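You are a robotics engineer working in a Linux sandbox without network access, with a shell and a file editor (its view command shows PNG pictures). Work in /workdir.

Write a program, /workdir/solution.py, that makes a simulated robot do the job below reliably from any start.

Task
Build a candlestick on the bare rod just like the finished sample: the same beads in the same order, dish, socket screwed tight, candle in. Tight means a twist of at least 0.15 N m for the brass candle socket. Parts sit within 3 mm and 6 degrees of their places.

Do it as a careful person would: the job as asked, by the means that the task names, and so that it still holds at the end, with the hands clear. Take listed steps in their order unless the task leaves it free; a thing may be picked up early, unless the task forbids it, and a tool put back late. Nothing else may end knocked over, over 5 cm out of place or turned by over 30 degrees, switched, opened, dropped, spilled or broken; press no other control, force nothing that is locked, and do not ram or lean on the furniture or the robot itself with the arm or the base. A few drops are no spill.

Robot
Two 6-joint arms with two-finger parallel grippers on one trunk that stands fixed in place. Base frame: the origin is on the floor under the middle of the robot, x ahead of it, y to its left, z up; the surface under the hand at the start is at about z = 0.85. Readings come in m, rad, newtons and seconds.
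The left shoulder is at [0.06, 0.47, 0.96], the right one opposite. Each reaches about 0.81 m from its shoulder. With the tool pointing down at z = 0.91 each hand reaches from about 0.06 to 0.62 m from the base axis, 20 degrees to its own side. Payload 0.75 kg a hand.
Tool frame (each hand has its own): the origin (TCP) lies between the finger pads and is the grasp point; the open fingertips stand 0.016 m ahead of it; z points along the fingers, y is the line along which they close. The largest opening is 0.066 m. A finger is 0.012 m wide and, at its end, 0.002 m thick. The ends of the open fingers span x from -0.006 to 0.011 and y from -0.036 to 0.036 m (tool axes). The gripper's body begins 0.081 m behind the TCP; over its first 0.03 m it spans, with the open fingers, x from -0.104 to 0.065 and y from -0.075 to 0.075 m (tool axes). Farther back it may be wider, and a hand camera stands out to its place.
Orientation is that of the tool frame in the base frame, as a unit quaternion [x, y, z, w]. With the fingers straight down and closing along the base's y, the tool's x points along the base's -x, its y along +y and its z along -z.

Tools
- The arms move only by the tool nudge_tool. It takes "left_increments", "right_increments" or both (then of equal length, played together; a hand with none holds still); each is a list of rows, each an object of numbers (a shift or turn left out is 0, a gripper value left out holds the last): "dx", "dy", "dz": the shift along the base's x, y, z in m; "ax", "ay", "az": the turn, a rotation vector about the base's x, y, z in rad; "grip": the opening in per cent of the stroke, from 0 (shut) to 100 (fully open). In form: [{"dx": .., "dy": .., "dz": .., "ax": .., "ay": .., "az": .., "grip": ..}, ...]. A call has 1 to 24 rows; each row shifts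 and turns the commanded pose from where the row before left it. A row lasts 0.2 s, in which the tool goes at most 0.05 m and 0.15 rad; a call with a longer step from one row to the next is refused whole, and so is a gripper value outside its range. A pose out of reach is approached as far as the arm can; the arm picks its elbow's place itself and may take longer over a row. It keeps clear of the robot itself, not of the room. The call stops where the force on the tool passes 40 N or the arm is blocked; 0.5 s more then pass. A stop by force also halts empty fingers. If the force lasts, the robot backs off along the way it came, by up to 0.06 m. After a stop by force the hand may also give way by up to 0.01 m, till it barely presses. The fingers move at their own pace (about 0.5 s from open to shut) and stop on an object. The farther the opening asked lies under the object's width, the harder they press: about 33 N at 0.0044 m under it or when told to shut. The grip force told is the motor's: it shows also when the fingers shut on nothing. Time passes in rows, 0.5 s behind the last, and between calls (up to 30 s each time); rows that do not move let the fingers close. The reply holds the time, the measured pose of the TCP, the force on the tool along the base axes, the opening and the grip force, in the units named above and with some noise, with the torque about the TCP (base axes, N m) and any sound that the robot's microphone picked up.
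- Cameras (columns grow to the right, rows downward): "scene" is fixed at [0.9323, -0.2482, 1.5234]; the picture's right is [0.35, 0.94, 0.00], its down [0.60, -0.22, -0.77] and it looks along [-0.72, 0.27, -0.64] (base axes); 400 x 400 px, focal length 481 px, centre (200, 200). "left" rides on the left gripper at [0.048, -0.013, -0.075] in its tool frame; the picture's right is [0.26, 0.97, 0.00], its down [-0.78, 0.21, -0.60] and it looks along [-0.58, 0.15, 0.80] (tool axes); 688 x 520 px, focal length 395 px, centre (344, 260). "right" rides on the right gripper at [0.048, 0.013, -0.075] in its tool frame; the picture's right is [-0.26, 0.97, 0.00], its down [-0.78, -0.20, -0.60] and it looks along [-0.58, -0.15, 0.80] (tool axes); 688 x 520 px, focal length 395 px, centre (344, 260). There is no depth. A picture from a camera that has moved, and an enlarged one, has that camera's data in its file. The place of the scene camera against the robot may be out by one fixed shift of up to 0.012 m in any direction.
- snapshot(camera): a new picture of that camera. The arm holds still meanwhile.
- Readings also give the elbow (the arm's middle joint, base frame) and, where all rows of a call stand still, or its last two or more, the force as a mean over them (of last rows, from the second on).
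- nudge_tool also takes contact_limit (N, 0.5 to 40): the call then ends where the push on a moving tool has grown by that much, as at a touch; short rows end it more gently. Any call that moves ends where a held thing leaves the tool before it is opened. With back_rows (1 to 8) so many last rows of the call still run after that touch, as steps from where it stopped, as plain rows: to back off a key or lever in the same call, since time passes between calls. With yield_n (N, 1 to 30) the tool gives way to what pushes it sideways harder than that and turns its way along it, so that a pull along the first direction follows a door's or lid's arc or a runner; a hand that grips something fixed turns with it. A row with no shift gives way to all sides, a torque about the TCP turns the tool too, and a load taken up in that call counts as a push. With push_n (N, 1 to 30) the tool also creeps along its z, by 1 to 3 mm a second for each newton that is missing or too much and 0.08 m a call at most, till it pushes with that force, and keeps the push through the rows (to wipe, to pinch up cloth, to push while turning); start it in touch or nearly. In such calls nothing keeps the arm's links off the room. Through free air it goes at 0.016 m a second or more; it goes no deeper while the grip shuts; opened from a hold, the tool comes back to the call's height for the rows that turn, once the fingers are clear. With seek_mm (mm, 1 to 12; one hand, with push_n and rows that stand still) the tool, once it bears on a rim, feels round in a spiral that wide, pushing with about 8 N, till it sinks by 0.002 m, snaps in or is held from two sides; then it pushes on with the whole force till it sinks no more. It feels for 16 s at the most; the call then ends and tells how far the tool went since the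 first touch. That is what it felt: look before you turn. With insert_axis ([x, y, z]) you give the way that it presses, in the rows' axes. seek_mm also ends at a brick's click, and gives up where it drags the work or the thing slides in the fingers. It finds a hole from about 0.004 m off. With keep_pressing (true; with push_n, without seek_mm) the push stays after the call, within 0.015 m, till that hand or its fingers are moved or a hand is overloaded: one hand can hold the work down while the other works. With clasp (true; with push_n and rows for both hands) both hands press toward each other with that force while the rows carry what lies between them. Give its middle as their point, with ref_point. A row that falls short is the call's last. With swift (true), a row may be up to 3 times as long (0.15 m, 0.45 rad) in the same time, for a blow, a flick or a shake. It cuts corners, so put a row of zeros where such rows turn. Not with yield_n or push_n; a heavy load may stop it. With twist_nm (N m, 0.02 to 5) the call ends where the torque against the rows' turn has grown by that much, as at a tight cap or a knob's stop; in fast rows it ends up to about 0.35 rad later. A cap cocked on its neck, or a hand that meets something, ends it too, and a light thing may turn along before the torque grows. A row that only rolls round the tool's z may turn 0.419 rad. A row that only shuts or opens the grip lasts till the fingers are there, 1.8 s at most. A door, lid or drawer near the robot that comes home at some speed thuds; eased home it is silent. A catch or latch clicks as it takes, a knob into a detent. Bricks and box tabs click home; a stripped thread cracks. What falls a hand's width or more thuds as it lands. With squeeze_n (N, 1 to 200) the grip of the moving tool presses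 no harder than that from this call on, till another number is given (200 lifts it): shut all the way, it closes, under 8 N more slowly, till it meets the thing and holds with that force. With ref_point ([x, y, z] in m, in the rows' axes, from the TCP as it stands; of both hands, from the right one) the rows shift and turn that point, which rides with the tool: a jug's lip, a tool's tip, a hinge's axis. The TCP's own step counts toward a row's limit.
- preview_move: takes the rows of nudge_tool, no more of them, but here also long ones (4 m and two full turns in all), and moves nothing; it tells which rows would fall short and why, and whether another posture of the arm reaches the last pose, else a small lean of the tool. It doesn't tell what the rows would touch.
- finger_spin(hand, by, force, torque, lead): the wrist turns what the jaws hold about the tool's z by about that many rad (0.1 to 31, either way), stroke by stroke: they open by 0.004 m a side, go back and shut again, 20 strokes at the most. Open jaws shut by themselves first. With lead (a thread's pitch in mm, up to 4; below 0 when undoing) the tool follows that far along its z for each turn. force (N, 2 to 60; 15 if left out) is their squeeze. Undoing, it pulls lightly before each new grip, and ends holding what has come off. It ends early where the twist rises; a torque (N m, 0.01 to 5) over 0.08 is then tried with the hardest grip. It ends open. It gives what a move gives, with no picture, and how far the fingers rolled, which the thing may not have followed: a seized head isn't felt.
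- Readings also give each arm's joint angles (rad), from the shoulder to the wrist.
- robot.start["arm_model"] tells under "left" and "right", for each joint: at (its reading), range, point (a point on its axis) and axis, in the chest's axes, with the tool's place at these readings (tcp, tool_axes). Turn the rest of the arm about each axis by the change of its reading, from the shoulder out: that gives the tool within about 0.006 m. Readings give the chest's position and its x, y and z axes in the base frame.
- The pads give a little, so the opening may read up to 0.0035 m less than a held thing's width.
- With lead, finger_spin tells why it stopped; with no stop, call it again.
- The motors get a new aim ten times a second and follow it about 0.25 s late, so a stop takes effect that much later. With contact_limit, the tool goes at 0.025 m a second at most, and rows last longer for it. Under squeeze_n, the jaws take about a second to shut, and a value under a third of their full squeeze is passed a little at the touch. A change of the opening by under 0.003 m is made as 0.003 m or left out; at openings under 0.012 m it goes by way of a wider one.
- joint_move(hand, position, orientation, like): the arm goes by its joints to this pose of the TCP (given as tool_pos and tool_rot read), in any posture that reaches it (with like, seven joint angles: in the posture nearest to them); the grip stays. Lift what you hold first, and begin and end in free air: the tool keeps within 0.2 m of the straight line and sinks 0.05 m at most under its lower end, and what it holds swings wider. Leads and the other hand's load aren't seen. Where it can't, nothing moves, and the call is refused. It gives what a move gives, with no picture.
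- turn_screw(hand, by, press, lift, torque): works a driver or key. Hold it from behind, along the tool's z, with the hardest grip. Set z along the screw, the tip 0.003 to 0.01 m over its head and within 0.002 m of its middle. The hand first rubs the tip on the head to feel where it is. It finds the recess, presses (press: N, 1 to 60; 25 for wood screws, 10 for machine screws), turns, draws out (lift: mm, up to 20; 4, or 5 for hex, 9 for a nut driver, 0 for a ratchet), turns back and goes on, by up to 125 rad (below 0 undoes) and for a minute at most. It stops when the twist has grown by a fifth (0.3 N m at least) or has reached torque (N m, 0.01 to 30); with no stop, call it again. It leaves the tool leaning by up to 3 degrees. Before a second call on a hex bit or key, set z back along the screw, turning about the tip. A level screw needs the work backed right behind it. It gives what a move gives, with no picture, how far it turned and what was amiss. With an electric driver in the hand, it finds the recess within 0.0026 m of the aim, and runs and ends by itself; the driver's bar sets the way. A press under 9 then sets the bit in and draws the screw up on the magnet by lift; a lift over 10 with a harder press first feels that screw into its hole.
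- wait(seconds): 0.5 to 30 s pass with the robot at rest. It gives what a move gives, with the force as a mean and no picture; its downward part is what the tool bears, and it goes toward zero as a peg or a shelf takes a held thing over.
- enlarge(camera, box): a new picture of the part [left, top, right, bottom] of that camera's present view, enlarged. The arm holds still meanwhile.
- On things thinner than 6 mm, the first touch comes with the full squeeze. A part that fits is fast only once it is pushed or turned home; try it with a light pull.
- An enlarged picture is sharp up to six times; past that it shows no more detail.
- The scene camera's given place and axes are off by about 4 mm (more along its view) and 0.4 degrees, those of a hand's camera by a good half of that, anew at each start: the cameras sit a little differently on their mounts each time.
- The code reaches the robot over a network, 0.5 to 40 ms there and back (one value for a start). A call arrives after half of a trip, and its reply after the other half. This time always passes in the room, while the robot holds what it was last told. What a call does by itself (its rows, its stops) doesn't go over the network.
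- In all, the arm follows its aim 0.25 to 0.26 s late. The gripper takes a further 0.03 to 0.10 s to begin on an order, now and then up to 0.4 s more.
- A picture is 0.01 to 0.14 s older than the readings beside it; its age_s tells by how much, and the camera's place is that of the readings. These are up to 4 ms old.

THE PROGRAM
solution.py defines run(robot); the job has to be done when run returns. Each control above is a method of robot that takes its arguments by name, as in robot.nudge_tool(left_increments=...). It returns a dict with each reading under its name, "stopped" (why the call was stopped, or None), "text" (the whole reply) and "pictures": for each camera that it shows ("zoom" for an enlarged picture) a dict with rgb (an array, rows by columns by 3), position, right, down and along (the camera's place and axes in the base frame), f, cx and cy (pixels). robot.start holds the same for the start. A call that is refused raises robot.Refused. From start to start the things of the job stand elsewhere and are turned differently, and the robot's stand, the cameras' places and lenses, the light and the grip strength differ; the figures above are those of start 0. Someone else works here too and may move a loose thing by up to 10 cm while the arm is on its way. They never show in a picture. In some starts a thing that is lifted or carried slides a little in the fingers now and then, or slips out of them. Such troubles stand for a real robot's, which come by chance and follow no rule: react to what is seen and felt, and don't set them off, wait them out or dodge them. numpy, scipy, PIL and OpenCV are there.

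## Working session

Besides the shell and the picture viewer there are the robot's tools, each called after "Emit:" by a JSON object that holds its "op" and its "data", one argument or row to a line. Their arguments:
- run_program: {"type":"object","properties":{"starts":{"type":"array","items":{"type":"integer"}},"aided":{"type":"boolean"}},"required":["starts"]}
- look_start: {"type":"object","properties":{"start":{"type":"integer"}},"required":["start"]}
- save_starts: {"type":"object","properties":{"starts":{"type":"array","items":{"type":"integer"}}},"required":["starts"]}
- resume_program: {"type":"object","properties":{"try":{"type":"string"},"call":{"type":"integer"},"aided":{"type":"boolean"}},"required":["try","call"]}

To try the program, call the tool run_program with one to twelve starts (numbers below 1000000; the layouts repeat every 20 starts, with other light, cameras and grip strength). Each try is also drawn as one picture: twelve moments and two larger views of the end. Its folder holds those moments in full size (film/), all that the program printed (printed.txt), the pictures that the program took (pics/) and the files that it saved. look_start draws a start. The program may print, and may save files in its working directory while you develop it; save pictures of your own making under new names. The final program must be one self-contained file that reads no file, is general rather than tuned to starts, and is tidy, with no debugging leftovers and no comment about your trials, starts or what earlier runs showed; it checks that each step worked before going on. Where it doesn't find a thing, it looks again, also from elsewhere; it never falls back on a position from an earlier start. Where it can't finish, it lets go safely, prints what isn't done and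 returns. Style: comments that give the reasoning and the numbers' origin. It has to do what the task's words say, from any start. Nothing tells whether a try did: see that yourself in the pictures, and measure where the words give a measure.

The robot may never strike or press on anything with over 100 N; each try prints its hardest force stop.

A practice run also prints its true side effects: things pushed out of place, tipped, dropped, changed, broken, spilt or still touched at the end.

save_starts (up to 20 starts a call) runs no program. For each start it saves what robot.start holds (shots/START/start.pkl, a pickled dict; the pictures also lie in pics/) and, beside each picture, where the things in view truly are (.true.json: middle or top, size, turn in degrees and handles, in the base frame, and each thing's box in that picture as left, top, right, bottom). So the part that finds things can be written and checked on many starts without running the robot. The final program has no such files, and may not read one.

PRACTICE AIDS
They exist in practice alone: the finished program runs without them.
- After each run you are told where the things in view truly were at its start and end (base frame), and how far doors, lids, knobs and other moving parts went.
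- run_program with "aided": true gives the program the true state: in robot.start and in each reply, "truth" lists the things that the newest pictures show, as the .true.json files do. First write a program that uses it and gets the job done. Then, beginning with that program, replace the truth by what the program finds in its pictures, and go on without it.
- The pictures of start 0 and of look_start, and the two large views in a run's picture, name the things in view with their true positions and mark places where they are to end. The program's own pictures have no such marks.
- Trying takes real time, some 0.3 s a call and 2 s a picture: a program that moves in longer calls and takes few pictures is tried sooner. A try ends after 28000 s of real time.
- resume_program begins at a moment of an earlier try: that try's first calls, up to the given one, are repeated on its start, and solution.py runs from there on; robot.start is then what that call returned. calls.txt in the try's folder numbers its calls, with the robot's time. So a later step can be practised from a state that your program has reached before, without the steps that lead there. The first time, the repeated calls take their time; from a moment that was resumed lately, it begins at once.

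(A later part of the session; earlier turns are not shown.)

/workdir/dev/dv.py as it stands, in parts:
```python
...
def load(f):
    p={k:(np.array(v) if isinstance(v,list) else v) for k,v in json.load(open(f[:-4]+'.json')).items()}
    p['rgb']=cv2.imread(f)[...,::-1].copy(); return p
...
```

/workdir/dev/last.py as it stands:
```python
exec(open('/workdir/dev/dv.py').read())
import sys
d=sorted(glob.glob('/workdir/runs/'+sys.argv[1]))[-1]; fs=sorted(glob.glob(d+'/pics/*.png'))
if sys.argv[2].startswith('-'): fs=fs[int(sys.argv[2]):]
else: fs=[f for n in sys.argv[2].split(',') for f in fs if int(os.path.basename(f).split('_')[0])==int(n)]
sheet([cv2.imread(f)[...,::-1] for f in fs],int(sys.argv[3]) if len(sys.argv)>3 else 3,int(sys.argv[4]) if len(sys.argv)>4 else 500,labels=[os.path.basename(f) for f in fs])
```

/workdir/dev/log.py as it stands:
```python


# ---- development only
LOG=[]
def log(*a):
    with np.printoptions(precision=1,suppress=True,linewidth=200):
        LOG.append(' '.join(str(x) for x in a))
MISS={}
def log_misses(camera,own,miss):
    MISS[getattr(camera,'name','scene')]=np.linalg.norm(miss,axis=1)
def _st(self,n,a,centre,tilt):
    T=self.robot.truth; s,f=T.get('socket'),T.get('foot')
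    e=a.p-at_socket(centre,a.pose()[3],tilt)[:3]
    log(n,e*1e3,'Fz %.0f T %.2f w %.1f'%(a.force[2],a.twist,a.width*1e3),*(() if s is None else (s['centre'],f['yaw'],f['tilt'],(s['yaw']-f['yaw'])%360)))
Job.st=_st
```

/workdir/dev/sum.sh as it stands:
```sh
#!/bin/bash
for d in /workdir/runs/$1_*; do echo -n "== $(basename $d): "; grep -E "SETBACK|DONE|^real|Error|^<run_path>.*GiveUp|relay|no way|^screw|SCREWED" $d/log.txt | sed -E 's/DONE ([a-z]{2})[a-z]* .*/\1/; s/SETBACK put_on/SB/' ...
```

```bash
cd /workdir; dev/sum.sh 034; echo; echo 8747; grep -n -A14 -B4 "aside" runs/034_start8747/log.txt | cut -c1-200 | head -60; echo 49; head -70 runs/034_start49/log.txt | cut -c1-170
```

```text
== 034_start20010: te;ye;pu;pi;bl;or;gr;di;screw left tilt 0.00 1.4 -1.4;SCREWED 0.165 level 0.0;so;ca;real 1456 s cpu 19;

== 034_start403: te;SB ('yellow',) stopped in row 9 (right hand): the held thing left the tool; the commanded pose is now the measured one 124;<run_path>.GiveUp: the yellow bead can't be found;real 176 s cpu 12;

Stopped: the yellow bead can't be found. Not done: yellow bead, purple bead, pink bead, black bead, orange bead, green bead, dish, socket, candle.
== 034_start49: SB ('teal',) no hand can bring the teal bead to the rod 67;SB ('teal',) no hand can bring the teal bead to the rod 81;SB ('teal',) no hand can bring the teal bead to the rod 95;SB ('teal',) no hand can bring the teal bead to the rod 108;SB ('teal',) no hand can bring the teal bead to the rod 121;SB ('teal',) no hand can bring the teal bead to the rod 135;SB ('teal',) no hand can bring the teal bead to the rod 149;SB ('teal',) no hand can bring the teal bead to the rod 163;SB ('teal',) no hand can bring the teal bead to the rod 177;SB ('teal',) no hand can bring the teal bead to the rod 191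;<run_path>.GiveUp: no hand can bring the teal bead to the rod;real 180 s cpu 28;

Stopped: no hand can bring the teal bead to the rod. Not done: teal bead, yellow bead, purple bead, pink bead, black bead, orange bead, green bead, dish, socket, candle.
== 034_start56: te;ye;pu;pi;bl;or;gr;   no way over 1.0538;   no way over 0.94;SB ('dish',) there is no free way 316;   no way over 1.0538;   no way over 0.94;SB ('dish',) there is no free way 317;   no way over 1.0538;   no way over 0.94;SB ('dish',) there is no free way 318;   no way over 1.0538;   no way over 0.94;SB ('dish',) there is no free way 319;   no way over 1.0538;   no way over 0.94;SB ('dish',) there is no free way 320;   no way over 1.0538;   no way over 0.94;SB ('dish',) there is no free way 321;   no way over 1.0538;   no way over 0.94;SB ('dish',) there is no free way 322;   no way over 1.0538;   no way over 0.94;SB ('dish',) there is no free way 323;   no way over 1.0538;   no way over 0.94;SB ('dish',) there is no free way 324;   no way over 1.0538;   no way over 0.94;SB ('dish',) there is no free way 325;<run_path>.GiveUp: there is no free way;real 361 s cpu 19;

Stopped: there is no free way. Not done: dish, socket, candle.
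== 034_start8747: te;ye;pu;pi;bl;or;gr;SB ('dish',) it isn't where it was 353;di;screw right tilt 0.45 1.2 -1.2;SCREWED 0.174 level 0.0;so;ca;real 1502 s cpu 22;


8747
149-   width 55.1 of 55.7 [0.8 0.8 1.2]
150-   load sup 0.91 [1.8 0.7 2.8] lean 0.005
151-   part sup 0.91 seen 1.00 top sup 0.51 seen 0.50 [ 0.7 -0.7  0. ] [1.2 1.1 1.6] d [-2.   0.  35.2]
152-   part sup 1.00 seen 0.20 top sup 0.00 seen 0.00 [-0.1 -0.   0. ] [1.7 2.3 5.9] d [-2.5  0.7 35.9]
153:   aside (-0.04, 0.035) gap 0.170 reach 0.069
154-   load sup 0.92 [-0.   0.1  0. ] lean 0.001
155-   part sup 0.92 seen 1.00 top sup 0.00 seen 0.00 [-0.   0.1  0. ] [1.7 1.6 1.6] d [-53.4 -10.3  37.8]
156-   part sup 1.00 seen 0.24 top sup 0.98 seen 1.00 [-0.3  1.9  0.6] [0.9 1.9 5.9] d [-54.  -10.7  37.8]
157-   top [0.5 0.5 0. ]
158-   lined up [-0.5 -0.4  5.4]
159-   enter 0 [ 0.6  0.3 -4.3]
160-   depth 12 lag 0.1 [5.1 5.9 0.7]
161-   seated sup 0.88 seen 1.00 inside 0.73 [-0.3 -0.4  1.3] lean 0.007
162-DONE dish 388 496.9
163-pick socket right yaw -0.57 tilt 0.60 [ 331.  -458.9  865. ] (array([-1.9,  1.3,  0. ]), np.float64(0.85)) 1 miss 1.96
164-  stands seen 0.78 sup 1.00 [-0.6  2.4  0.1]
165-   width 26.9 of 27.5 [ 0.7 -0.2 -0.3]
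166-   load sup 0.89 [ 0.6  0.3 -0.8] lean 0.047
167-   part sup 0.89 seen 1.00 top sup 0.97 seen 1.00 [-0.3  1.3  0.6] [0.9 0.8 1.1] d [-0.1 -2.1 28.6]
--
248-   width 19.8 of 20.9 [ 1.6 -0.7  0.7]
249-   load sup 0.82 [ 0.1  0.6 -0.3] lean 0.007
250-   part sup 0.82 seen 1.00 top sup 0.95 seen 0.20 [ 0.2  1.4 -1. ] [0.9 0.8 1.3] d [-2.  -1.6 56.3]
251-   part sup 0.38 seen 0.05 top sup 0.95 seen 0.17 [-1.8  1.8 -0.9] [1. 2. 6.] d [-0.3 -2.2 56.2]
252:   aside (-0.04, 0.035) gap 0.205 reach 0.077
253-   load sup 0.85 [ 0.3 -0.1 -0.2] lean 0.014
254-   part sup 0.85 seen 1.00 top sup 0.93 seen 0.65 [ 0.1  1.6 -0.1] [1.2 0.6 1.2] d [-52.1 -11.   57.7]
255-   part sup 1.00 seen 0.21 top sup 0.97 seen 1.00 [-1.6  1.5 -0.1] [0.9 1.8 5.9] d [-51.2 -10.4  58. ]
256-   top [-0.7  0.9  0.3]
257-   lined up [-1.1 -1.3  3.9]
258-   enter 0 [-1.4 -1.9  0.2]
259-   enter 1 [ 1.6  1.3 -4.2]
260-   depth 16 lag 2.3 [6.  6.7 3.6]
261-   candle [  1.6   1.1 -17.5] [-1.8 -0.4 14.1]
262-   seated sup 0.83 seen 1.00 inside 0.77 [-0.9 -1.   0.6] lean 0.001
263-DONE candle 796 1016.9
264-real 1502 s cpu 22
49
  find foot [398.5 312.  862. ] merit 0.91
  find foot [719.5 275.3 862. ] merit 0.34
  find teal [ 355.  -167.9  860. ] [  0.   0. 100.] merit 1.00
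  find green [ 272.  -132.9  863. ] [  0.   0. 100.] merit 0.97
  find blue [350.5 -23.  863. ] [  0.   0. 100.] merit 1.00
  find purple [416.6  -7.9 857.5] [  0.   0. 100.] merit 1.00
  find red [447.2  88.1 857.5] [  0.   0. 100.] merit 1.00
  find pink [283.  336.2 860.5] [  0.   0. 100.] merit 0.99
  find orange [355.3 210.5 860. ] [  0.   0. 100.] merit 1.00
  find yellow [291.5 216.5 863. ] [  0.   0. 100.] merit 1.00
  find black [271.9   3.9 856. ] [  0.   0. 100.] merit 0.91
  find candle [ 271.1 -272.   890. ] [  0.   0. 100.] merit 0.97
  find socket [329.3 -99.2 865. ] [  0.   0. 100.] merit 1.00
  find dish [430.6 212.1 854.1] [  0.   0. 100.] merit 0.93
cal right [ 200.  -140.  1080.  1170.1    0. ] miss 0.2 [  0.7   0.   -1.  -23.   16.9  10.5]
cal right [ 200.   -20.  1060.   569.6  300. ] miss 0.2 [  5.5   0.1  -2.4 -23.6  18.3  16.2]
cal right [280.  120.  980.  714.2 600. ] miss 0.14 [  9.6   0.5  -2.3 -23.3  19.2  21.3]
cal right [ 160.  -280.  1060.  1187.1  600. ] miss 0.21 [ 10.3  -0.6  -2.7 -23.6  20.7  21.6]
cal right [ 320.  -180.   990.  1540.3  300. ] miss 0.32 [  8.3  -0.6  -1.4 -25.1  20.1  20.4]
cal right [ 360.   -40.   980.  1261.9    0. ] miss 0.26 [  8.5  -1.   -0.6 -25.   20.1  20.3]
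cal left [  160.    300.   1080.  -1039.9     0. ] miss 0.41 [-4.8  8.5  6.8 69.2 41.5  2.5]
cal left [  340.    100.   1060.  -1623.3   300. ] miss 0.38 [-13.3   4.7   7.5  64.6  44.8  -7.2]
cal left [  260.    240.    980.  -1355.5   600. ] miss 0.34 [-12.7   4.8   5.9  64.5  46.4  -6.4]
cal left [  180.    100.   1060.  -1157.7   600. ] miss 0.58 [-16.2   7.7  -1.5  62.7  48.8 -11.7]
cal left [ 340.  -40.  990. -369.  300.] miss 0.69 [-14.9   9.2  -5.   63.5  46.5 -10.5]
cal left [  180.    -60.    980.  -1048.5     0. ] miss 0.87 [-14.6   7.4   1.   62.6  46.1 -10.5]
  find foot [396.4 304.3 862. ] merit 0.91
  find foot [714.5 270.6 862. ] merit 0.32
order ['teal', 'yellow', 'purple', 'pink', 'black', 'orange', 'green']
  stands seen 0.64 sup 0.81 [0.8 0.1 0. ]
SETBACK put_on ('teal',) no hand can bring the teal bead to the rod 67
  stands seen 0.64 sup 0.81 [0.8 0.2 0. ]
   seated sup 0.31 seen 1.00 inside 0.10 [ 0.1 -0.   0.4] lean 0.000
   seated sup 0.25 seen 1.00 inside 0.13 [-1.6 -0.1  0.2] lean 0.001
   seated sup 0.25 seen 1.00 inside 0.13 [-1.5  0.   0.3] lean 0.001
  find teal [ 369.1 -172.5  860. ] [  0.   0. 100.] merit 0.29
   seated sup 0.00 seen 0.00 inside 0.00 [0. 0. 0.] lean 0.000
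  find teal [ 354.6 -170.8  860. ] [  0.   0. 100.] merit 1.00
SETBACK put_on ('teal',) no hand can bring the teal bead to the rod 81
  stands seen 0.64 sup 0.83 [0.9 0.1 0. ]
   seated sup 0.00 seen 0.00 inside 0.00 [0. 0. 0.] lean 0.000
   seated sup 0.21 seen 1.00 inside 0.13 [-1.6 -0.3  0.2] lean 0.001
   seated sup 0.20 seen 1.00 inside 0.14 [-1.5 -0.4  0.1] lean 0.001
  find teal [ 369.1 -172.5  860. ] [  0.   0. 100.] merit 0.27
   seated sup 0.00 seen 0.00 inside 0.00 [0. 0. 0.] lean 0.000
  find teal [ 354.9 -171.3  860. ] [  0.   0. 100.] merit 1.00
SETBACK put_on ('teal',) no hand can bring the teal bead to the rod 95
   seated sup 0.00 seen 0.00 inside 0.00 [0. 0. 0.] lean 0.000
   seated sup 0.24 seen 1.00 inside 0.13 [-1.5 -0.1  0.3] lean 0.001
   seated sup 0.20 seen 1.00 inside 0.14 [-1.6 -0.3  0.1] lean 0.001
   seated sup 0.00 seen 0.00 inside 0.00 [0. 0. 0.] lean 0.000
  find teal [ 354.5 -170.7  860. ] [  0.   0. 100.] merit 1.00
SETBACK put_on ('teal',) no hand can bring the teal bead to the rod 108
  stands seen 0.64 sup 0.80 [0.8 0.2 0. ]
   seated sup 0.00 seen 0.00 inside 0.00 [0. 0. 0.] lean 0.000
   seated sup 0.25 seen 1.00 inside 0.14 [-1.5 -0.3  0.1] lean 0.001
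   seated sup 0.20 seen 1.00 inside 0.14 [-1.6 -0.4  0.1] lean 0.001
   seated sup 0.00 seen 0.00 inside 0.00 [0. 0. 0.] lean 0.000
  find teal [ 354.4 -170.8  860. ] [  0.   0. 100.] merit 1.00
SETBACK put_on ('teal',) no hand can bring the teal bead to the rod 121
  stands seen 0.64 sup 0.81 [0.8 0.2 0. ]
   seated sup 0.00 seen 0.00 inside 0.00 [0. 0. 0.] lean 0.000
   seated sup 0.24 seen 1.00 inside 0.12 [-1.5 -0.1  0.2] lean 0.001
   seated sup 0.22 seen 1.00 inside 0.13 [-1.5 -0.1  0.2] lean 0.001
  find teal [ 354.5 -172.7  860. ] [  0.   0. 100.] merit 0.45
   seated sup 0.00 seen 0.00 inside 0.00 [0. 0. 0.] lean 0.000
  find teal [ 354.9 -171.2  860. ] [  0.   0. 100.] merit 1.00
SETBACK put_on ('teal',) no hand can bring the teal bead to the rod 135
  stands seen 0.64 sup 0.80 [ 0.8  0.1 -0. ]
   seated sup 0.00 seen 0.00 inside 0.00 [0. 0. 0.] lean 0.000
```

View /workdir/runs/034_start49/film.png

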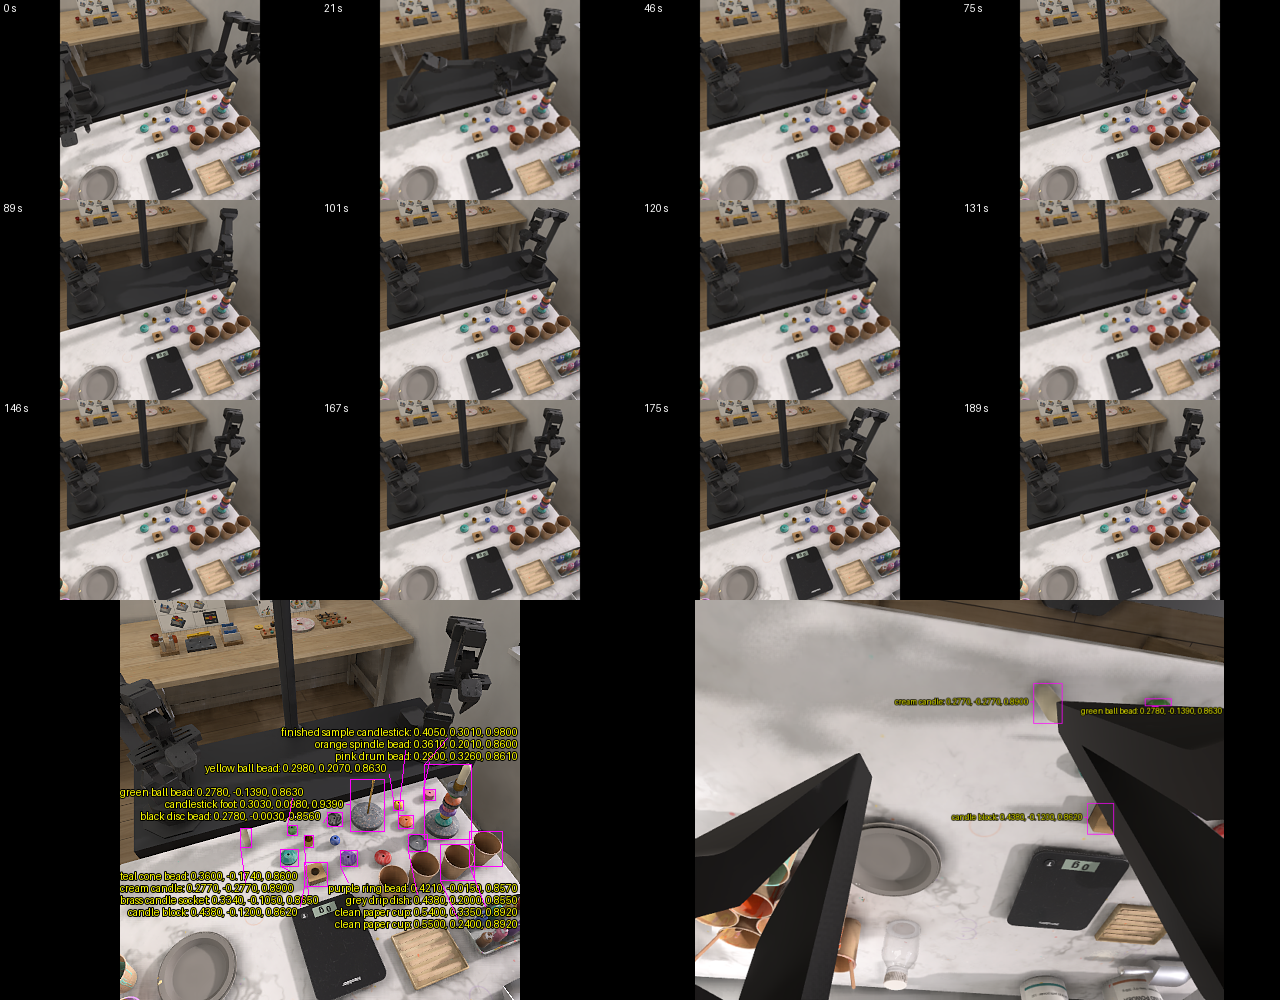

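View /workdir/runs/034_start403/film.png

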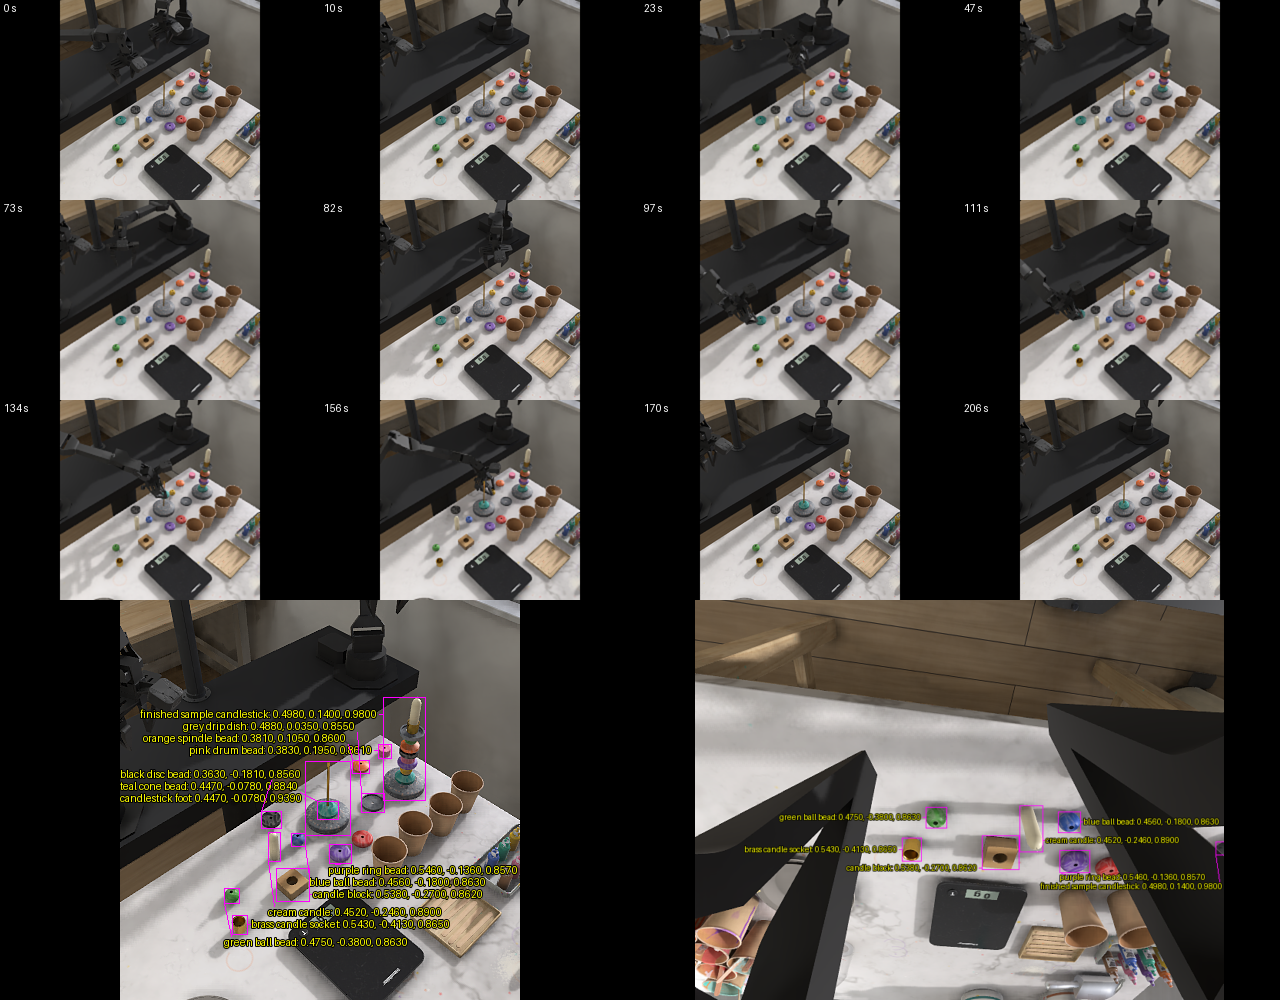

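```bash
cd /workdir; sed -n '30,200p' runs/034_start403/log.txt | cut -c1-170; tail -45 runs/034_start403/calls.txt | cut -c1-150; cat dev/replay.py dev/k5.py dev/k6.py dev/dv.py
```

```text
pick teal right yaw 1.32 tilt 0.60 [ 367.5 -271.2  860. ] (array([ 0.6,  0.2, -0. ]), np.float64(0.98)) 7 miss 0.78
   width 48.8 of 49.9 [0.6 0.2 0.5]
   load sup 0.96 [-0.2 -0.2  0.7] lean 0.006
   part sup 0.96 seen 1.00 top sup 0.98 seen 0.69 [ 0.7 -0.3 -0.1] [0.7 0.9 1.2] d [ 0.4  1.  37.9]
   part sup 1.00 seen 0.27 top sup 0.98 seen 1.00 [-0.  -0.4  0.5] [4.4 4.5 5.6] d [ 0.3  1.2 38. ]
   top [ 0.7 -0.3 -0.2]
   lined up [-1.6 -0.6  7.7]
   enter 0 [ 0.2  0.8 -1.8]
   enter 1 [ 0.5  0.2 -2.7]
   enter 2 [-0.  -0.2 -6.6]
   depth 21 lag 1.2 [5.7 4.6 0.4]
   depth 37 lag 2.0 [1.1 0.1 3. ]
   depth 53 lag -0.0 [0.3 1.2 2.2]
   depth 70 lag -1.3 [1.1 0.2 2.4]
   depth 86 lag -0.7 [0.7 0.6 2.9]
   depth 102 lag 0.9 [0.6 2.  2.5]
   seated sup 0.95 seen 1.00 inside 0.92 [ 0.1  1.  -0.1] lean 0.005
DONE teal 107 138.9
pick yellow right yaw 0.51 tilt 0.60 [405.6  22.7 863.1] (array([-0. , -0.3, -0.1]), np.float64(0.98)) 3 miss 0.75
   width 29.6 of 31.0 [ 0.6  0.9 -0.3]
SETBACK put_on ('yellow',) stopped in row 9 (right hand): the held thing left the tool; the commanded pose is now the measured one 124
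   seated sup 0.00 seen 0.00 inside 0.00 [0. 0. 0.] lean 0.000
   seated sup 0.27 seen 1.00 inside 0.08 [ 0.5 -1.  -1. ] lean 0.000
   seated sup 0.35 seen 1.00 inside 0.08 [ 0.9 -1.2 -1.4] lean 0.000
   seated sup 0.43 seen 1.00 inside 0.07 [0.2 0.1 0. ] lean 0.000
   seated sup 0.34 seen 1.00 inside 0.08 [ 0.  -0.2  0.2] lean 0.000
   seated sup 0.27 seen 1.00 inside 0.05 [-0.1 -0.1  0.1] lean 0.000
  find yellow [ 222.8 -666.3  863. ] [  0.   0. 100.] merit 0.51
  find yellow [ 224.7 -662.6  865.5] [99.8 -1.1 -5.5] merit 0.58
  find yellow [ 222.8 -660.2  865.5] [86.4 50.3 -0.7] merit 0.46
  find yellow [ 222.4 -659.8  865.5] [50.1 86.6  0. ] merit 0.46
  find yellow [ 222.6 -660.7  865.5] [  0.3 100.    0.1] merit 0.45
  find yellow [ 222.6 -660.7  865.5] [-50.1  86.6  -0. ] merit 0.43
  find yellow [ 222.7 -660.9  865.5] [-86.6  50.    0.2] merit 0.43
  find yellow [ 224.7 -662.6  865.5] [-99.8   1.1   5.5] merit 0.58
  find yellow [ 222.8 -660.2  865.5] [-86.4 -50.4   0.7] merit 0.45
  find yellow [ 222.4 -659.8  865.5] [-50.1 -86.6  -0. ] merit 0.46
  find yellow [ 222.6 -660.7  865.5] [  -0.3 -100.    -0.1] merit 0.45
  find yellow [ 222.6 -660.7  865.5] [ 50.1 -86.6   0. ] merit 0.43
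  find yellow [ 222.7 -660.9  865.5] [ 86.6 -50.   -0.2] merit 0.43
  find yellow [ 222.4 -660.3  865.4] [87.7  1.3 48. ] merit 0.58
  find yellow [ 222.5 -660.   865.4] [77.1 44.8 45.2] merit 0.46
  find yellow [ 222.3 -659.9  865.4] [44.1 77.4 45.3] merit 0.46
  find yellow [ 222.4 -660.   865.4] [ 0.2 89.2 45.1] merit 0.48
  find yellow [ 222.3 -659.9  865.4] [-44.9  76.9  45.5] merit 0.46
  find yellow [ 222.5 -659.9  865.4] [-77.   44.4  45.7] merit 0.47
  find yellow [ 223.5 -661.6  865.4] [-88.9  -0.7  45.8] merit 0.44
  find yellow [ 223.  -660.1  865.4] [-76.7 -44.5  46.2] merit 0.43
  find yellow [ 222.5 -659.8  865.4] [-44.9 -76.8  45.8] merit 0.47
  find yellow [ 222.3 -659.6  865.4] [ -0.3 -89.1  45.5] merit 0.46
  find yellow [ 222.6 -660.7  865.4] [ 44.6 -77.2  45.3] merit 0.43
  find yellow [ 222.4 -660.   865.4] [ 77.  -44.9  45.3] merit 0.44
  find yellow [ 222.3 -660.1  865.3] [60.5  0.7 79.7] merit 0.47
  find yellow [ 222.3 -660.   865.3] [52.  30.4 79.8] merit 0.45
  find yellow [ 222.7 -661.2  865.3] [30.  52.7 79.5] merit 0.44
  find yellow [ 222.6 -660.9  865.3] [-0.2 60.2 79.8] merit 0.43
  find yellow [ 222.4 -660.1  865.3] [-30.5  51.7  80. ] merit 0.47
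  find yellow [ 222.5 -660.1  865.3] [-52.6  29.4  79.8] merit 0.46
  find yellow [ 222.5 -659.3  865.3] [-59.7  -3.1  80.2] merit 0.49
  find yellow [ 222.2 -656.1  865.3] [-48.3 -33.5  80.9] merit 0.80
  find yellow [ 222.1 -657.9  865.3] [-30.9 -48.7  81.7] merit 0.52
  find yellow [ 222.  -658.2  865.3] [ -2.  -59.5  80.4] merit 0.52
  find yellow [ 222.4 -660.   865.3] [ 30.1 -54.2  78.5] merit 0.47
  find yellow [ 223.1 -662.6  865.3] [ 52.9 -30.6  79.1] merit 0.58
   seated sup 0.35 seen 1.00 inside 0.05 [-0. -0. -0.] lean 0.000
   seated sup 0.35 seen 1.00 inside 0.03 [ 0.1 -0.2 -0.1] lean 0.000
   seated sup 0.00 seen 0.00 inside 0.00 [0. 0. 0.] lean 0.000
Traceback (most recent call last):
  File "solution.py", line 2251, in run
    job.build()
    ~~~~~~~~~^^
  File "solution.py", line 2235, in build
    self.persist(self.put_on, self.to_do[0], tries=10)
    ~~~~~~~~~~~~^^^^^^^^^^^^^^^^^^^^^^^^^^^^^^^^^^^^^^
  File "solution.py", line 2197, in persist
    return step(*arguments)
  File "solution.py", line 2213, in put_on
    if self.holder() or kind in room.things or not self.locate(kind):
                                                   ~~~~~~~~~~~^^^^^^
  File "solution.py", line 1651, in locate
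    raise GiveUp("the %s can't be found" % name_of(kind))
<run_path>.GiveUp: the yellow bead can't be found

real 176 s cpu 12
112 146.8 s snapshot
113 147.1 s snapshot
114 148.3 s nudge_tool
115 149.5 s nudge_tool
116 150.8 s nudge_tool
117 151.6 s nudge_tool
118 152.5 s nudge_tool
119 153.5 s nudge_tool
120 154.4 s nudge_tool
121 156.3 s nudge_tool
122 157.4 s wait
123 158.9 s nudge_tool
124 161.7 s nudge_tool
125 162.7 s wait
126 164.1 s nudge_tool
127 164.1 s snapshot
128 165.3 s wait
129 165.3 s snapshot
130 165.3 s snapshot
131 165.4 s enlarge
132 170.2 s nudge_tool
133 170.2 s snapshot
134 170.3 s enlarge
135 172.9 s nudge_tool
136 173.9 s wait
137 173.9 s snapshot
138 177.2 s nudge_tool
139 178.2 s wait
140 178.2 s snapshot
141 182.5 s nudge_tool
142 183.5 s wait
143 183.6 s snapshot
144 186.8 s nudge_tool
145 189.1 s nudge_tool
146 190.2 s wait
147 190.2 s snapshot
148 192.2 s nudge_tool
149 193.3 s wait
150 193.3 s snapshot
151 198.0 s nudge_tool
152 199.0 s wait
153 199.0 s snapshot
154 200.1 s wait
155 201.5 s nudge_tool
156 205.6 s nudge_tool
"""Replays a recorded try through the solution.py saved with it."""
import sys,glob,json,pickle,os,types,copy
import numpy as np,cv2
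np.set_printoptions(precision=1,suppress=True,linewidth=220)
class End(BaseException): pass
class Replay:
    class Refused(Exception): pass
    def __init__(s,d,stop=None):
        s.d=d; D=pickle.load(open(d+'/log.pkl','rb')); s.L=D['log']; s.start=D['start']; s.i=0; s.stop=stop
        fs=sorted(glob.glob(d+'/pics/*.png'),key=lambda f:int(os.path.basename(f).split('_')[0]))
        s.fs=[f for f in fs if int(os.path.basename(f).split('_')[0])>0]; s.k=0; s.file=None
    def __getattr__(s,name):
        def g(**k):
            if s.i>=len(s.L) or s.i==s.stop: raise End()
            r=dict(s.L[s.i]); s.i+=1
            if r['call']!=name: print('DIVERGED',s.i,r['call'],name); raise End()
            if name in('snapshot','enlarge'):
                r['pictures']={}
                for c,p in r['pics'].items():
                    s.file=s.fs[s.k]; s.k+=1; assert s.file.endswith(c+'.png'),(s.file,c,s.i)
                    r['pictures'][c]=dict(p,rgb=cv2.imread(s.file)[...,::-1].copy())
            return r
        return g
def module(d):
    m=types.ModuleType('sol'); sys.modules['sol']=m
    exec(compile(open(d+'/solution.py').read(),d+'/solution.py','exec'),m.__dict__); return m
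def play(d,m,stop=None):
    r=Replay(d,stop); rec=m.Rec(r); m.RP=r; m.REC=rec
    job=m.JOB=m.Job(rec)
    try: job.build()
    except End: pass
    except Exception as e: print('EXC',repr(e))
    return job
if __name__=='__main__':
    d='/workdir/runs/'+sys.argv[1]; m=module(d); play(d,m)
    old=open(d+'/log.txt').read().split('\n'); n=0
    for a,b in zip(m.LOG,old):
        if a!=b: print(a);print(b);break
        n+=1
    print(n,len(old),m.RP.i,len(m.RP.L))
"""Replays a recorded try through the present solution.py (final build) and compares the calls."""
exec(open('/workdir/dev/replay.py').read().split("if __name__")[0])
def flatten(a):
    if isinstance(a,dict): return [x for k in sorted(a) for x in flatten(a[k])]
    if isinstance(a,(list,tuple)): return [x for b in a for x in flatten(b)]
    return [a] if isinstance(a,(int,float)) else []
class Cmp(Replay):
    worst=0
    def __getattr__(s,name):
        g=Replay.__getattr__(s,name)
        def h(**k):
            if s.i<len(s.L):
                a,b=flatten(k),flatten(s.L[s.i]['args'])
                if len(a)!=len(b): print('LEN',s.i,name); raise End()
                if a: s.worst=max(s.worst,np.abs(np.subtract(a,b)).max())
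            return g(**k)
        return h
d='/workdir/runs/'+sys.argv[1]; m=module('/workdir'); r=Cmp(d)
try: (m._run(m.Rec(r)) if hasattr(m,"Rec") else m.run(r))
except End: print('END early')
print(sys.argv[1],r.i,len(r.L),'worst',r.worst)
exec(open('/workdir/dev/dv.py').read())
ims=[];lab=[];n=0
for s in sorted(int(d) for d in os.listdir('/workdir/shots')):
    j=json.load(open(f'/workdir/shots/{s}/pics/000_scene.json')); a=np.array(j['along']); p=np.array(j['position'])
    el,az=np.degrees(np.arcsin(-a[2])),np.degrees(np.arctan2(a[1],-a[0])); d=np.linalg.norm(p-[.4,0,.87]); n+=1
    if not(30<el<58 and -3<az<42 and j['f']/d>400):
        print(s,np.round(p*100),'el %.0f az %.0f f %.0f px/m %.0f'%(el,az,j['f'],j['f']/d)); ims.append(cv2.imread(f'/workdir/shots/{s}/pics/000_scene.png')[...,::-1]); lab.append(s)
print(len(ims),'of',n)
sheet(ims,5,330,labels=lab)
import sys,glob,json,pickle,os
import numpy as np,cv2
np.set_printoptions(precision=1,suppress=True,linewidth=220)
for _f in sorted(glob.glob('/workdir/src/p*.py')): exec(compile(open(_f).read(),_f,'exec'))
exec(open('/workdir/dev/log.py').read())
def load(f):
    p={k:(np.array(v) if isinstance(v,list) else v) for k,v in json.load(open(f[:-4]+'.json')).items()}
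    p['rgb']=cv2.imread(f)[...,::-1].copy(); return p
def nview(p,white):
    R=Rotation.from_matrix(np.c_[p['right'],p['down'],p['along']]).as_matrix()
    v=View(p,white,np.array(p['position']),R); v.img=p['rgb'].copy(); return v
def draw(v,kind,c,a,col=(255,0,0),img=None):
    X,N,S=model_edges(v,SHAPES[kind] if isinstance(kind,str) else kind,c,a,True)
    for u in v.project(X): cv2.circle(v.img if img is None else img,tuple(np.clip(u*16,-1e6,1e6).astype(int)),14,col,-1,cv2.LINE_AA,4)
def sheet(ims,cols,w,name='/workdir/dev/m.png',labels=None):
    ims=[cv2.resize(i,(w,int(i.shape[0]*w/i.shape[1])),interpolation=cv2.INTER_AREA if i.shape[1]>w else cv2.INTER_CUBIC) for i in ims]
    h=max(i.shape[0] for i in ims); m=np.zeros((h*((len(ims)+cols-1)//cols),w*cols,3),np.uint8)
    for k,i in enumerate(ims):
        if labels: cv2.putText(i,str(labels[k]),(3,13),0,0.45,(0,0,0),3); cv2.putText(i,str(labels[k]),(3,13),0,0.45,(255,255,0),1)
        m[h*(k//cols):h*(k//cols)+i.shape[0],w*(k%cols):w*(k%cols+1)]=i
    cv2.imwrite(name,m[...,::-1])
KEY={'teal':'teal','yellow':'yellow','green':'green','blue':'blue ball','purple':'purple','red':'red ring','pink':'pink','black':'black disc','orange':'orange','dish':'drip dish','socket':'socket','candle':'cream candle','foot':'candlestick foot','sample':'sample','block':'candle block'}
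def truth_of(things):
    T={}
    for t in things:
        for k,n in KEY.items():
            if n in t['name'] and 'centre' in t: T[k]=np.array(t['centre'])
    return T
def shot_truth(s):
    th=[]
    for c in('scene','left','right'): th+=json.load(open(f'/workdir/shots/{s%20}/pics/000_{c}.true.json'))['things']
    return truth_of(th)
class _Cam:
    def __init__(s,o): s.white=o['white']; s.o=o; s.calibrated=True
    def camera_pose(s,*a): return s.o['t'],s.o['R']
def oview(o):
    rgb=cv2.imread(o['file'])[...,::-1].copy()
    v=View(dict(rgb=rgb,f=o['f'],cx=o['c'][0]+.5,cy=o['c'][1]+.5),_Cam(o),(None,None)); v.img=rgb.copy()
    v.free=np.unpackbits(o['free'])[:v.free.size].reshape(v.free.shape).astype(np.float32); v.keep(); return v
def crop(v,c,r,img=None):
    u=v.project(c); h=int(v.f*r/v.depth(c)); img=v.img if img is None else img
    M=np.float32([[200/h,0,200-200/h*u[0]],[0,200/h,200-200/h*u[1]]])
    return cv2.warpAffine(img,M,(400,400),flags=cv2.INTER_CUBIC),M
def shown(v,kind,fits,r=0.03,img=None):
    im,M=crop(v,fits[0][0],r,img)
    for (c,a),col in zip(fits,[(255,0,255),(0,255,255),(0,255,0)]):
        X,N,S=model_edges(v,SHAPES[kind],c,a,True)
        for u in v.project(X)@M[:,:2].T+M[:,2]: cv2.circle(im,tuple(np.clip(u*16,-1e6,1e6).astype(int)),16,col,-1,cv2.LINE_AA,4)
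    return im
```

```bash
cd /workdir; python3 dev/last.py '034_start403' 127,129,133,137,140,143,147,150,153 3 600; python3 - <<'P'
import pickle,numpy as np
np.set_printoptions(precision=3,suppress=True)
D=pickle.load(open('/workdir/runs/034_start403/log.pkl','rb'))
for i in range(120,130):
    r=D['log'][i]; print(i+1,r['call'],r.get('right_tool_pos'),r.get('right_gripper_width'),r.get('sound'),[k for k in r if 'sound' in k or 'hear' in k], (r.get('text') or '')[-200:].replace('\n',' | ') if i in(123,124) else '')
for i,r in enumerate(D['log']):
    if i>118 and 'truth' in r:
        t=r['truth']; t=t['things'] if isinstance(t,dict) and 'things' in t else t
        try: print(i+1,[(x['name'],x.get('centre')) for x in t if 'yellow' in x['name']])
        except Exception as e: print(type(t),str(t)[:200]); break
P
```

```text
121 nudge_tool [0.4054, 0.0168, 0.8729] 0.0296 None [] 
122 wait [0.4055, 0.0168, 0.8729] 0.0296 None [] 
123 nudge_tool [0.4058, 0.0159, 0.9049] 0.0296 None [] 
124 nudge_tool [0.4042, 0.0177, 1.0529] 0.0108 None ['heard'] n: [0.0, -0.0, 0.96] | chest axes: [[1.0, 0.0, 0.0], [0.0, 1.0, 0.0], [0.0, 0.0, 1.0]] | heard: thud | stopped in row 9 (right hand): the held thing left the tool; the commanded pose is now the measured one
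125 wait [0.4045, 0.0175, 1.0532] 0.0 None ['heard'] s: [1.037, 0.525, 0.0, 0.937, -0.265, 1.182, 0.569] | right_elbow: [0.1631, -0.2962, 1.1901] | chest position: [0.0, -0.0, 0.96] | chest axes: [[1.0, 0.0, 0.0], [0.0, 1.0, 0.0], [0.0, 0.0, 1.0]] | heard: thud
126 nudge_tool [0.4042, 0.0177, 1.0532] 0.04 None [] 
127 snapshot None None None [] 
128 wait [0.4042, 0.0176, 1.0532] 0.04 None [] 
129 snapshot None None None [] 
130 snapshot None None None [] 
120 [('yellow ball bead', [0.405, 0.023, 0.863])]
121 [('yellow ball bead', [0.405, 0.023, 0.863])]
122 [('yellow ball bead', [0.405, 0.023, 0.863])]
123 [('yellow ball bead', [0.405, 0.022, 0.895])]
124 [('yellow ball bead', [0.232, 0.062, 0.335])]
125 [('yellow ball bead', [0.171, -0.007, 0.061])]
126 [('yellow ball bead', [0.171, -0.007, 0.061])]
127 [('yellow ball bead', [0.171, -0.007, 0.061])]
128 [('yellow ball bead', [0.171, -0.007, 0.061])]
129 [('yellow ball bead', [0.171, -0.007, 0.061])]
130 [('yellow ball bead', [0.171, -0.007, 0.061])]
131 []
132 []
133 []
134 []
135 []
136 []
137 []
138 []
139 []
140 []
141 []
142 []
143 []
144 []
145 []
146 []
147 []
148 []
149 []
150 []
151 []
152 []
153 []
154 []
155 []
156 []
```

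View /workdir/dev/m.png

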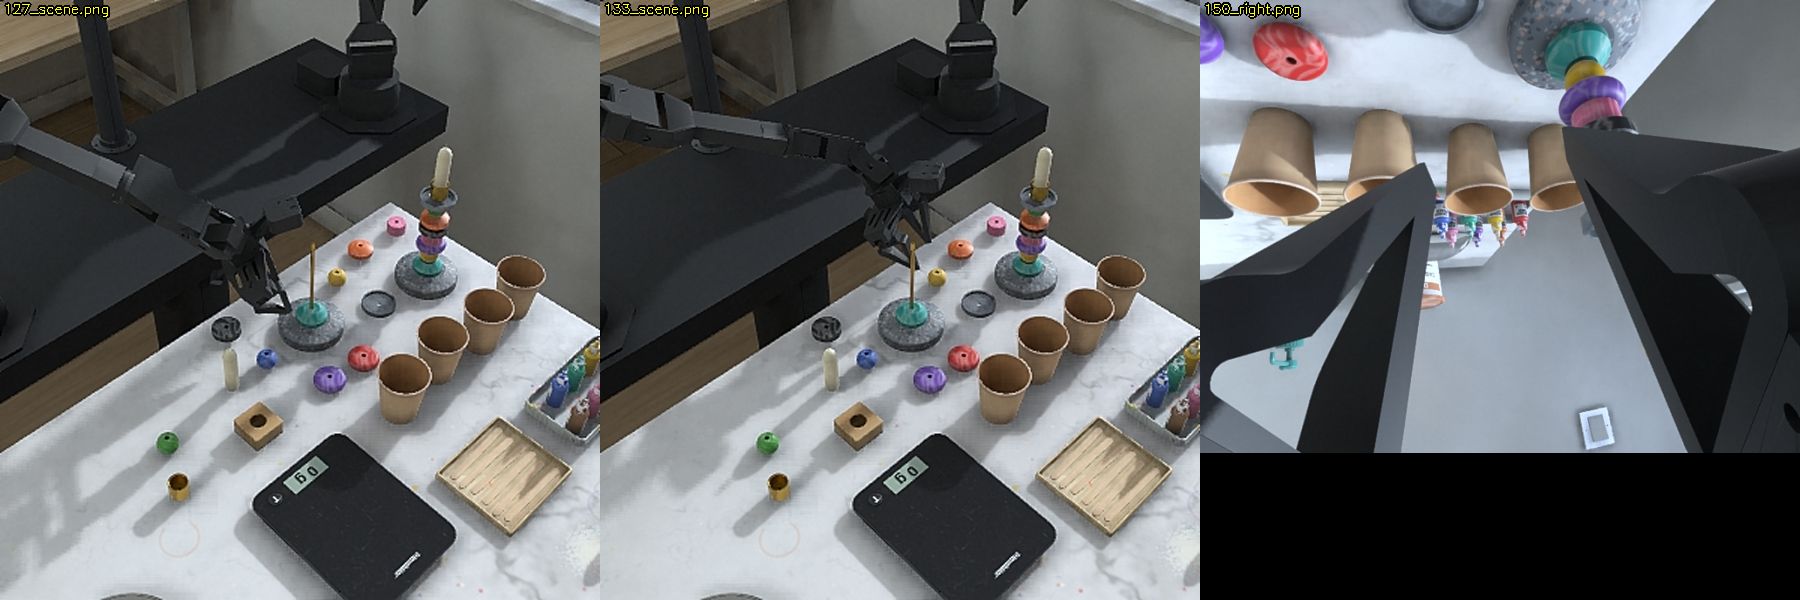

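```bash
cd /workdir; cat > dev/slips.py <<'P'
import pickle,numpy as np,glob,sys,os
np.set_printoptions(precision=0,suppress=True)
for d in sorted(glob.glob('/workdir/runs/0[23]*')):
    if not os.path.exists(d+'/log.pkl'): continue
    if len(sys.argv)>1 and not any(a in d for a in sys.argv[1:]): continue
    L=pickle.load(open(d+'/log.pkl','rb'))['log']
    def T(r):
        t=r.get('truth') or []; t=t['things'] if isinstance(t,dict) else t
        return {x['name']:np.array(x['centre']) for x in t if 'centre' in x}
    for i,r in enumerate(L):
        if 'held thing left' in str(r.get('stopped')):
            h='left' if 'left hand' in r['stopped'] else 'right'
            j=max(k for k in range(i) if L[k].get(h+'_tool_pos') is not None)
            p0=np.array(L[j][h+'_tool_pos']); t=T(L[j])
            if not t: print(d[-14:],i,'no truth'); continue
            n=min(t,key=lambda n:np.linalg.norm(t[n]-p0))
            after=[T(x)[n] for x in L[i+1:i+8] if n in T(x)]
            p=np.array(r[h+'_tool_pos'])
            print(os.path.basename(d),i,n,'from',p0*1e3,'stop at',p*1e3,r['stopped'][11:17],'ends',after and after[-1]*1e3,'moved',after and (after[-1]-p)[:2]*1e3)
P
python3 dev/slips.py; echo; sed -n '/DONE green/,+14p' runs/034_start56/log.txt | cut -c1-160; head -22 runs/034_start56/log.txt | cut -c1-120
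```

```text
021_start8 250 black disc bead from [298.   4. 872.] stop at [298.   6. 910.] row 5  ends [300.  15. 856.] moved [2. 9.]
022_start3 717 brass candle socket from [ 423.  -96. 1051.] stop at [ 423.  -96. 1052.] row 1  ends [ 423.  -88. 1034.] moved [-0.  8.]
022_start7 183 pink drum bead from [499.  52. 906.] stop at [494.  36. 945.] row 6  ends [500.  46. 861.] moved [ 6. 10.]
023_start4 763 brass candle socket from [ 304.  -22. 1040.] stop at [ 302.  -22. 1043.] row 2  ends [ 314.  -20. 1033.] moved [12.  2.]
024_start18 259 orange spindle bead from [377.  96. 909.] stop at [ 375.   88. 1064.] row 11 ends [362. 167. 860.] moved [-13.  79.]
024_start18 341 grey drip dish from [476. 112. 904.] stop at [ 502.   99. 1050.] row 10 ends [507. 101. 854.] moved [5. 2.]
024_start18 764 brass candle socket from [ 408.  -37. 1046.] stop at [ 410.  -38. 1047.] row 2  ends [ 395.  -50. 1033.] moved [-15. -12.]
024_start3 700 brass candle socket from [ 456.  -90. 1047.] stop at [ 458.  -91. 1049.] row 2  ends [ 446.  -94. 1033.] moved [-12.  -3.]
026_start15 269 orange spindle bead from [315.  88. 899.] stop at [315.  89. 907.] row 1  ends [316.  90. 860.] moved [1. 1.]
027_start0 306 green ball bead from [ 359.   24. 1041.] stop at [ 360.   21. 1013.] row 5  ends [ 361.   27. 1043.] moved [1. 6.]
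027_start13 370 green ball bead from [ 316.  -65. 1043.] stop at [ 317.  -66. 1017.] row 4  ends [ 417. -116.  863.] moved [100. -50.]
027_start9 171 yellow ball bead from [ 288.  103. 1035.] stop at [ 286.  104. 1012.] row 3  ends [799.  22. 865.] moved [513. -82.]
028_start7 283 green ball bead from [358.  68. 871.] stop at [356.  66. 905.] row 5  ends [347.  76. 863.] moved [-9. 10.]
029_start18 211 pink drum bead from [310. 173. 869.] stop at [309. 173. 908.] row 5  ends [317. 171. 861.] moved [ 8. -2.]
029_start18 307 orange spindle bead from [377.  97. 909.] stop at [377.  95. 994.] row 4  ends [382. 119. 860.] moved [ 5. 24.]
029_start22 128 yellow ball bead from [284. 150. 868.] stop at [286. 148. 905.] row 5  ends [334. 173. 865.] moved [48. 25.]
029_start25 156 purple ring bead from [ 498. -132.  904.] stop at [ 497. -131. 1010.] row 5  ends [421. -89. 858.] moved [-76.  42.]
034_start403 123 yellow ball bead from [406.  16. 905.] stop at [ 404.   18. 1053.] row 9  ends [171.  -7.  61.] moved [-233.  -25.]

DONE green 314 390.9
   no way over 1.0538
   no way over 0.94
SETBACK put_on ('dish',) there is no free way 316
   no way over 1.0538
   no way over 0.94
SETBACK put_on ('dish',) there is no free way 317
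   no way over 1.0538
   no way over 0.94
SETBACK put_on ('dish',) there is no free way 318
   no way over 1.0538
   no way over 0.94
SETBACK put_on ('dish',) there is no free way 319
   no way over 1.0538
   no way over 0.94
  find foot [409.6 195.8 862. ] merit 0.99
  find foot [374.5 -24.1 862. ] merit 0.97
  find teal [ 429.3 -303.3  860. ] [  0.   0. 100.] merit 0.98
  find green [ 331.  -316.4  863. ] [  0.   0. 100.] merit 1.00
  find blue [ 405.7 -127.6  863. ] [  0.   0. 100.] merit 1.00
  find purple [496.  -96.6 857.5] [  0.   0. 100.] merit 1.00
  find red [502.  -17.6 857.5] [  0.   0. 100.] merit 1.00
  find pink [309.8 208.8 860.5] [  0.   0. 100.] merit 0.99
  find orange [404.2  85.6 860. ] [  0.   0. 100.] merit 1.00
  find yellow [308.6  91.7 863. ] [  0.   0. 100.] merit 1.00
  find black [ 330.  -134.7  856. ] [  0.   0. 100.] merit 0.99
  find candle [ 454.8 -403.   890. ] [  0.   0. 100.] merit 0.98
  find socket [ 351.8 -229.5  865. ] [  0.   0. 100.] merit 0.98
  find dish [479.7  57.2 854.1] [  0.   0. 100.] merit 0.96
cal right [ 220.  -220.  1080.  1000.8    0. ] miss 0.28 [ 17.1   1.6   1.3 -46.6  -4.3 -34.9]
cal right [ 280.  -100.  1060.   333.9  300. ] miss 0.33 [  5.9   6.4  -5.2 -41.8  -3.3 -47.1]
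cal right [280.   60.  980.  677.1 600. ] miss 0.34 [  8.9   7.2  -6.5 -38.6   1.4 -44.6]
cal right [ 160.  -360.  1060.   931.6  600. ] miss 0.39 [ 10.1   8.8 -10.9 -39.2   6.3 -43.8]
cal right [ 320.  -320.   990.  1222.5  300. ] miss 0.43 [  8.7  11.6 -10.  -39.4   5.2 -45.3]
cal right [ 340.  -200.   980.  1066.7    0. ] miss 0.88 [  9.    8.5 -10.3 -37.9   7.2 -45.4]
cal left [  260.   140.  1080. -1026.     0.] miss 0.34 [ 18.1  -0.3  -3.5 -48.7   2.9 -46.4]
cal left [  320.    280.   1060.  -1331.4   300. ] miss 0.34 [ 16.7  -1.    0.7 -45.5  -4.  -48.1]
```

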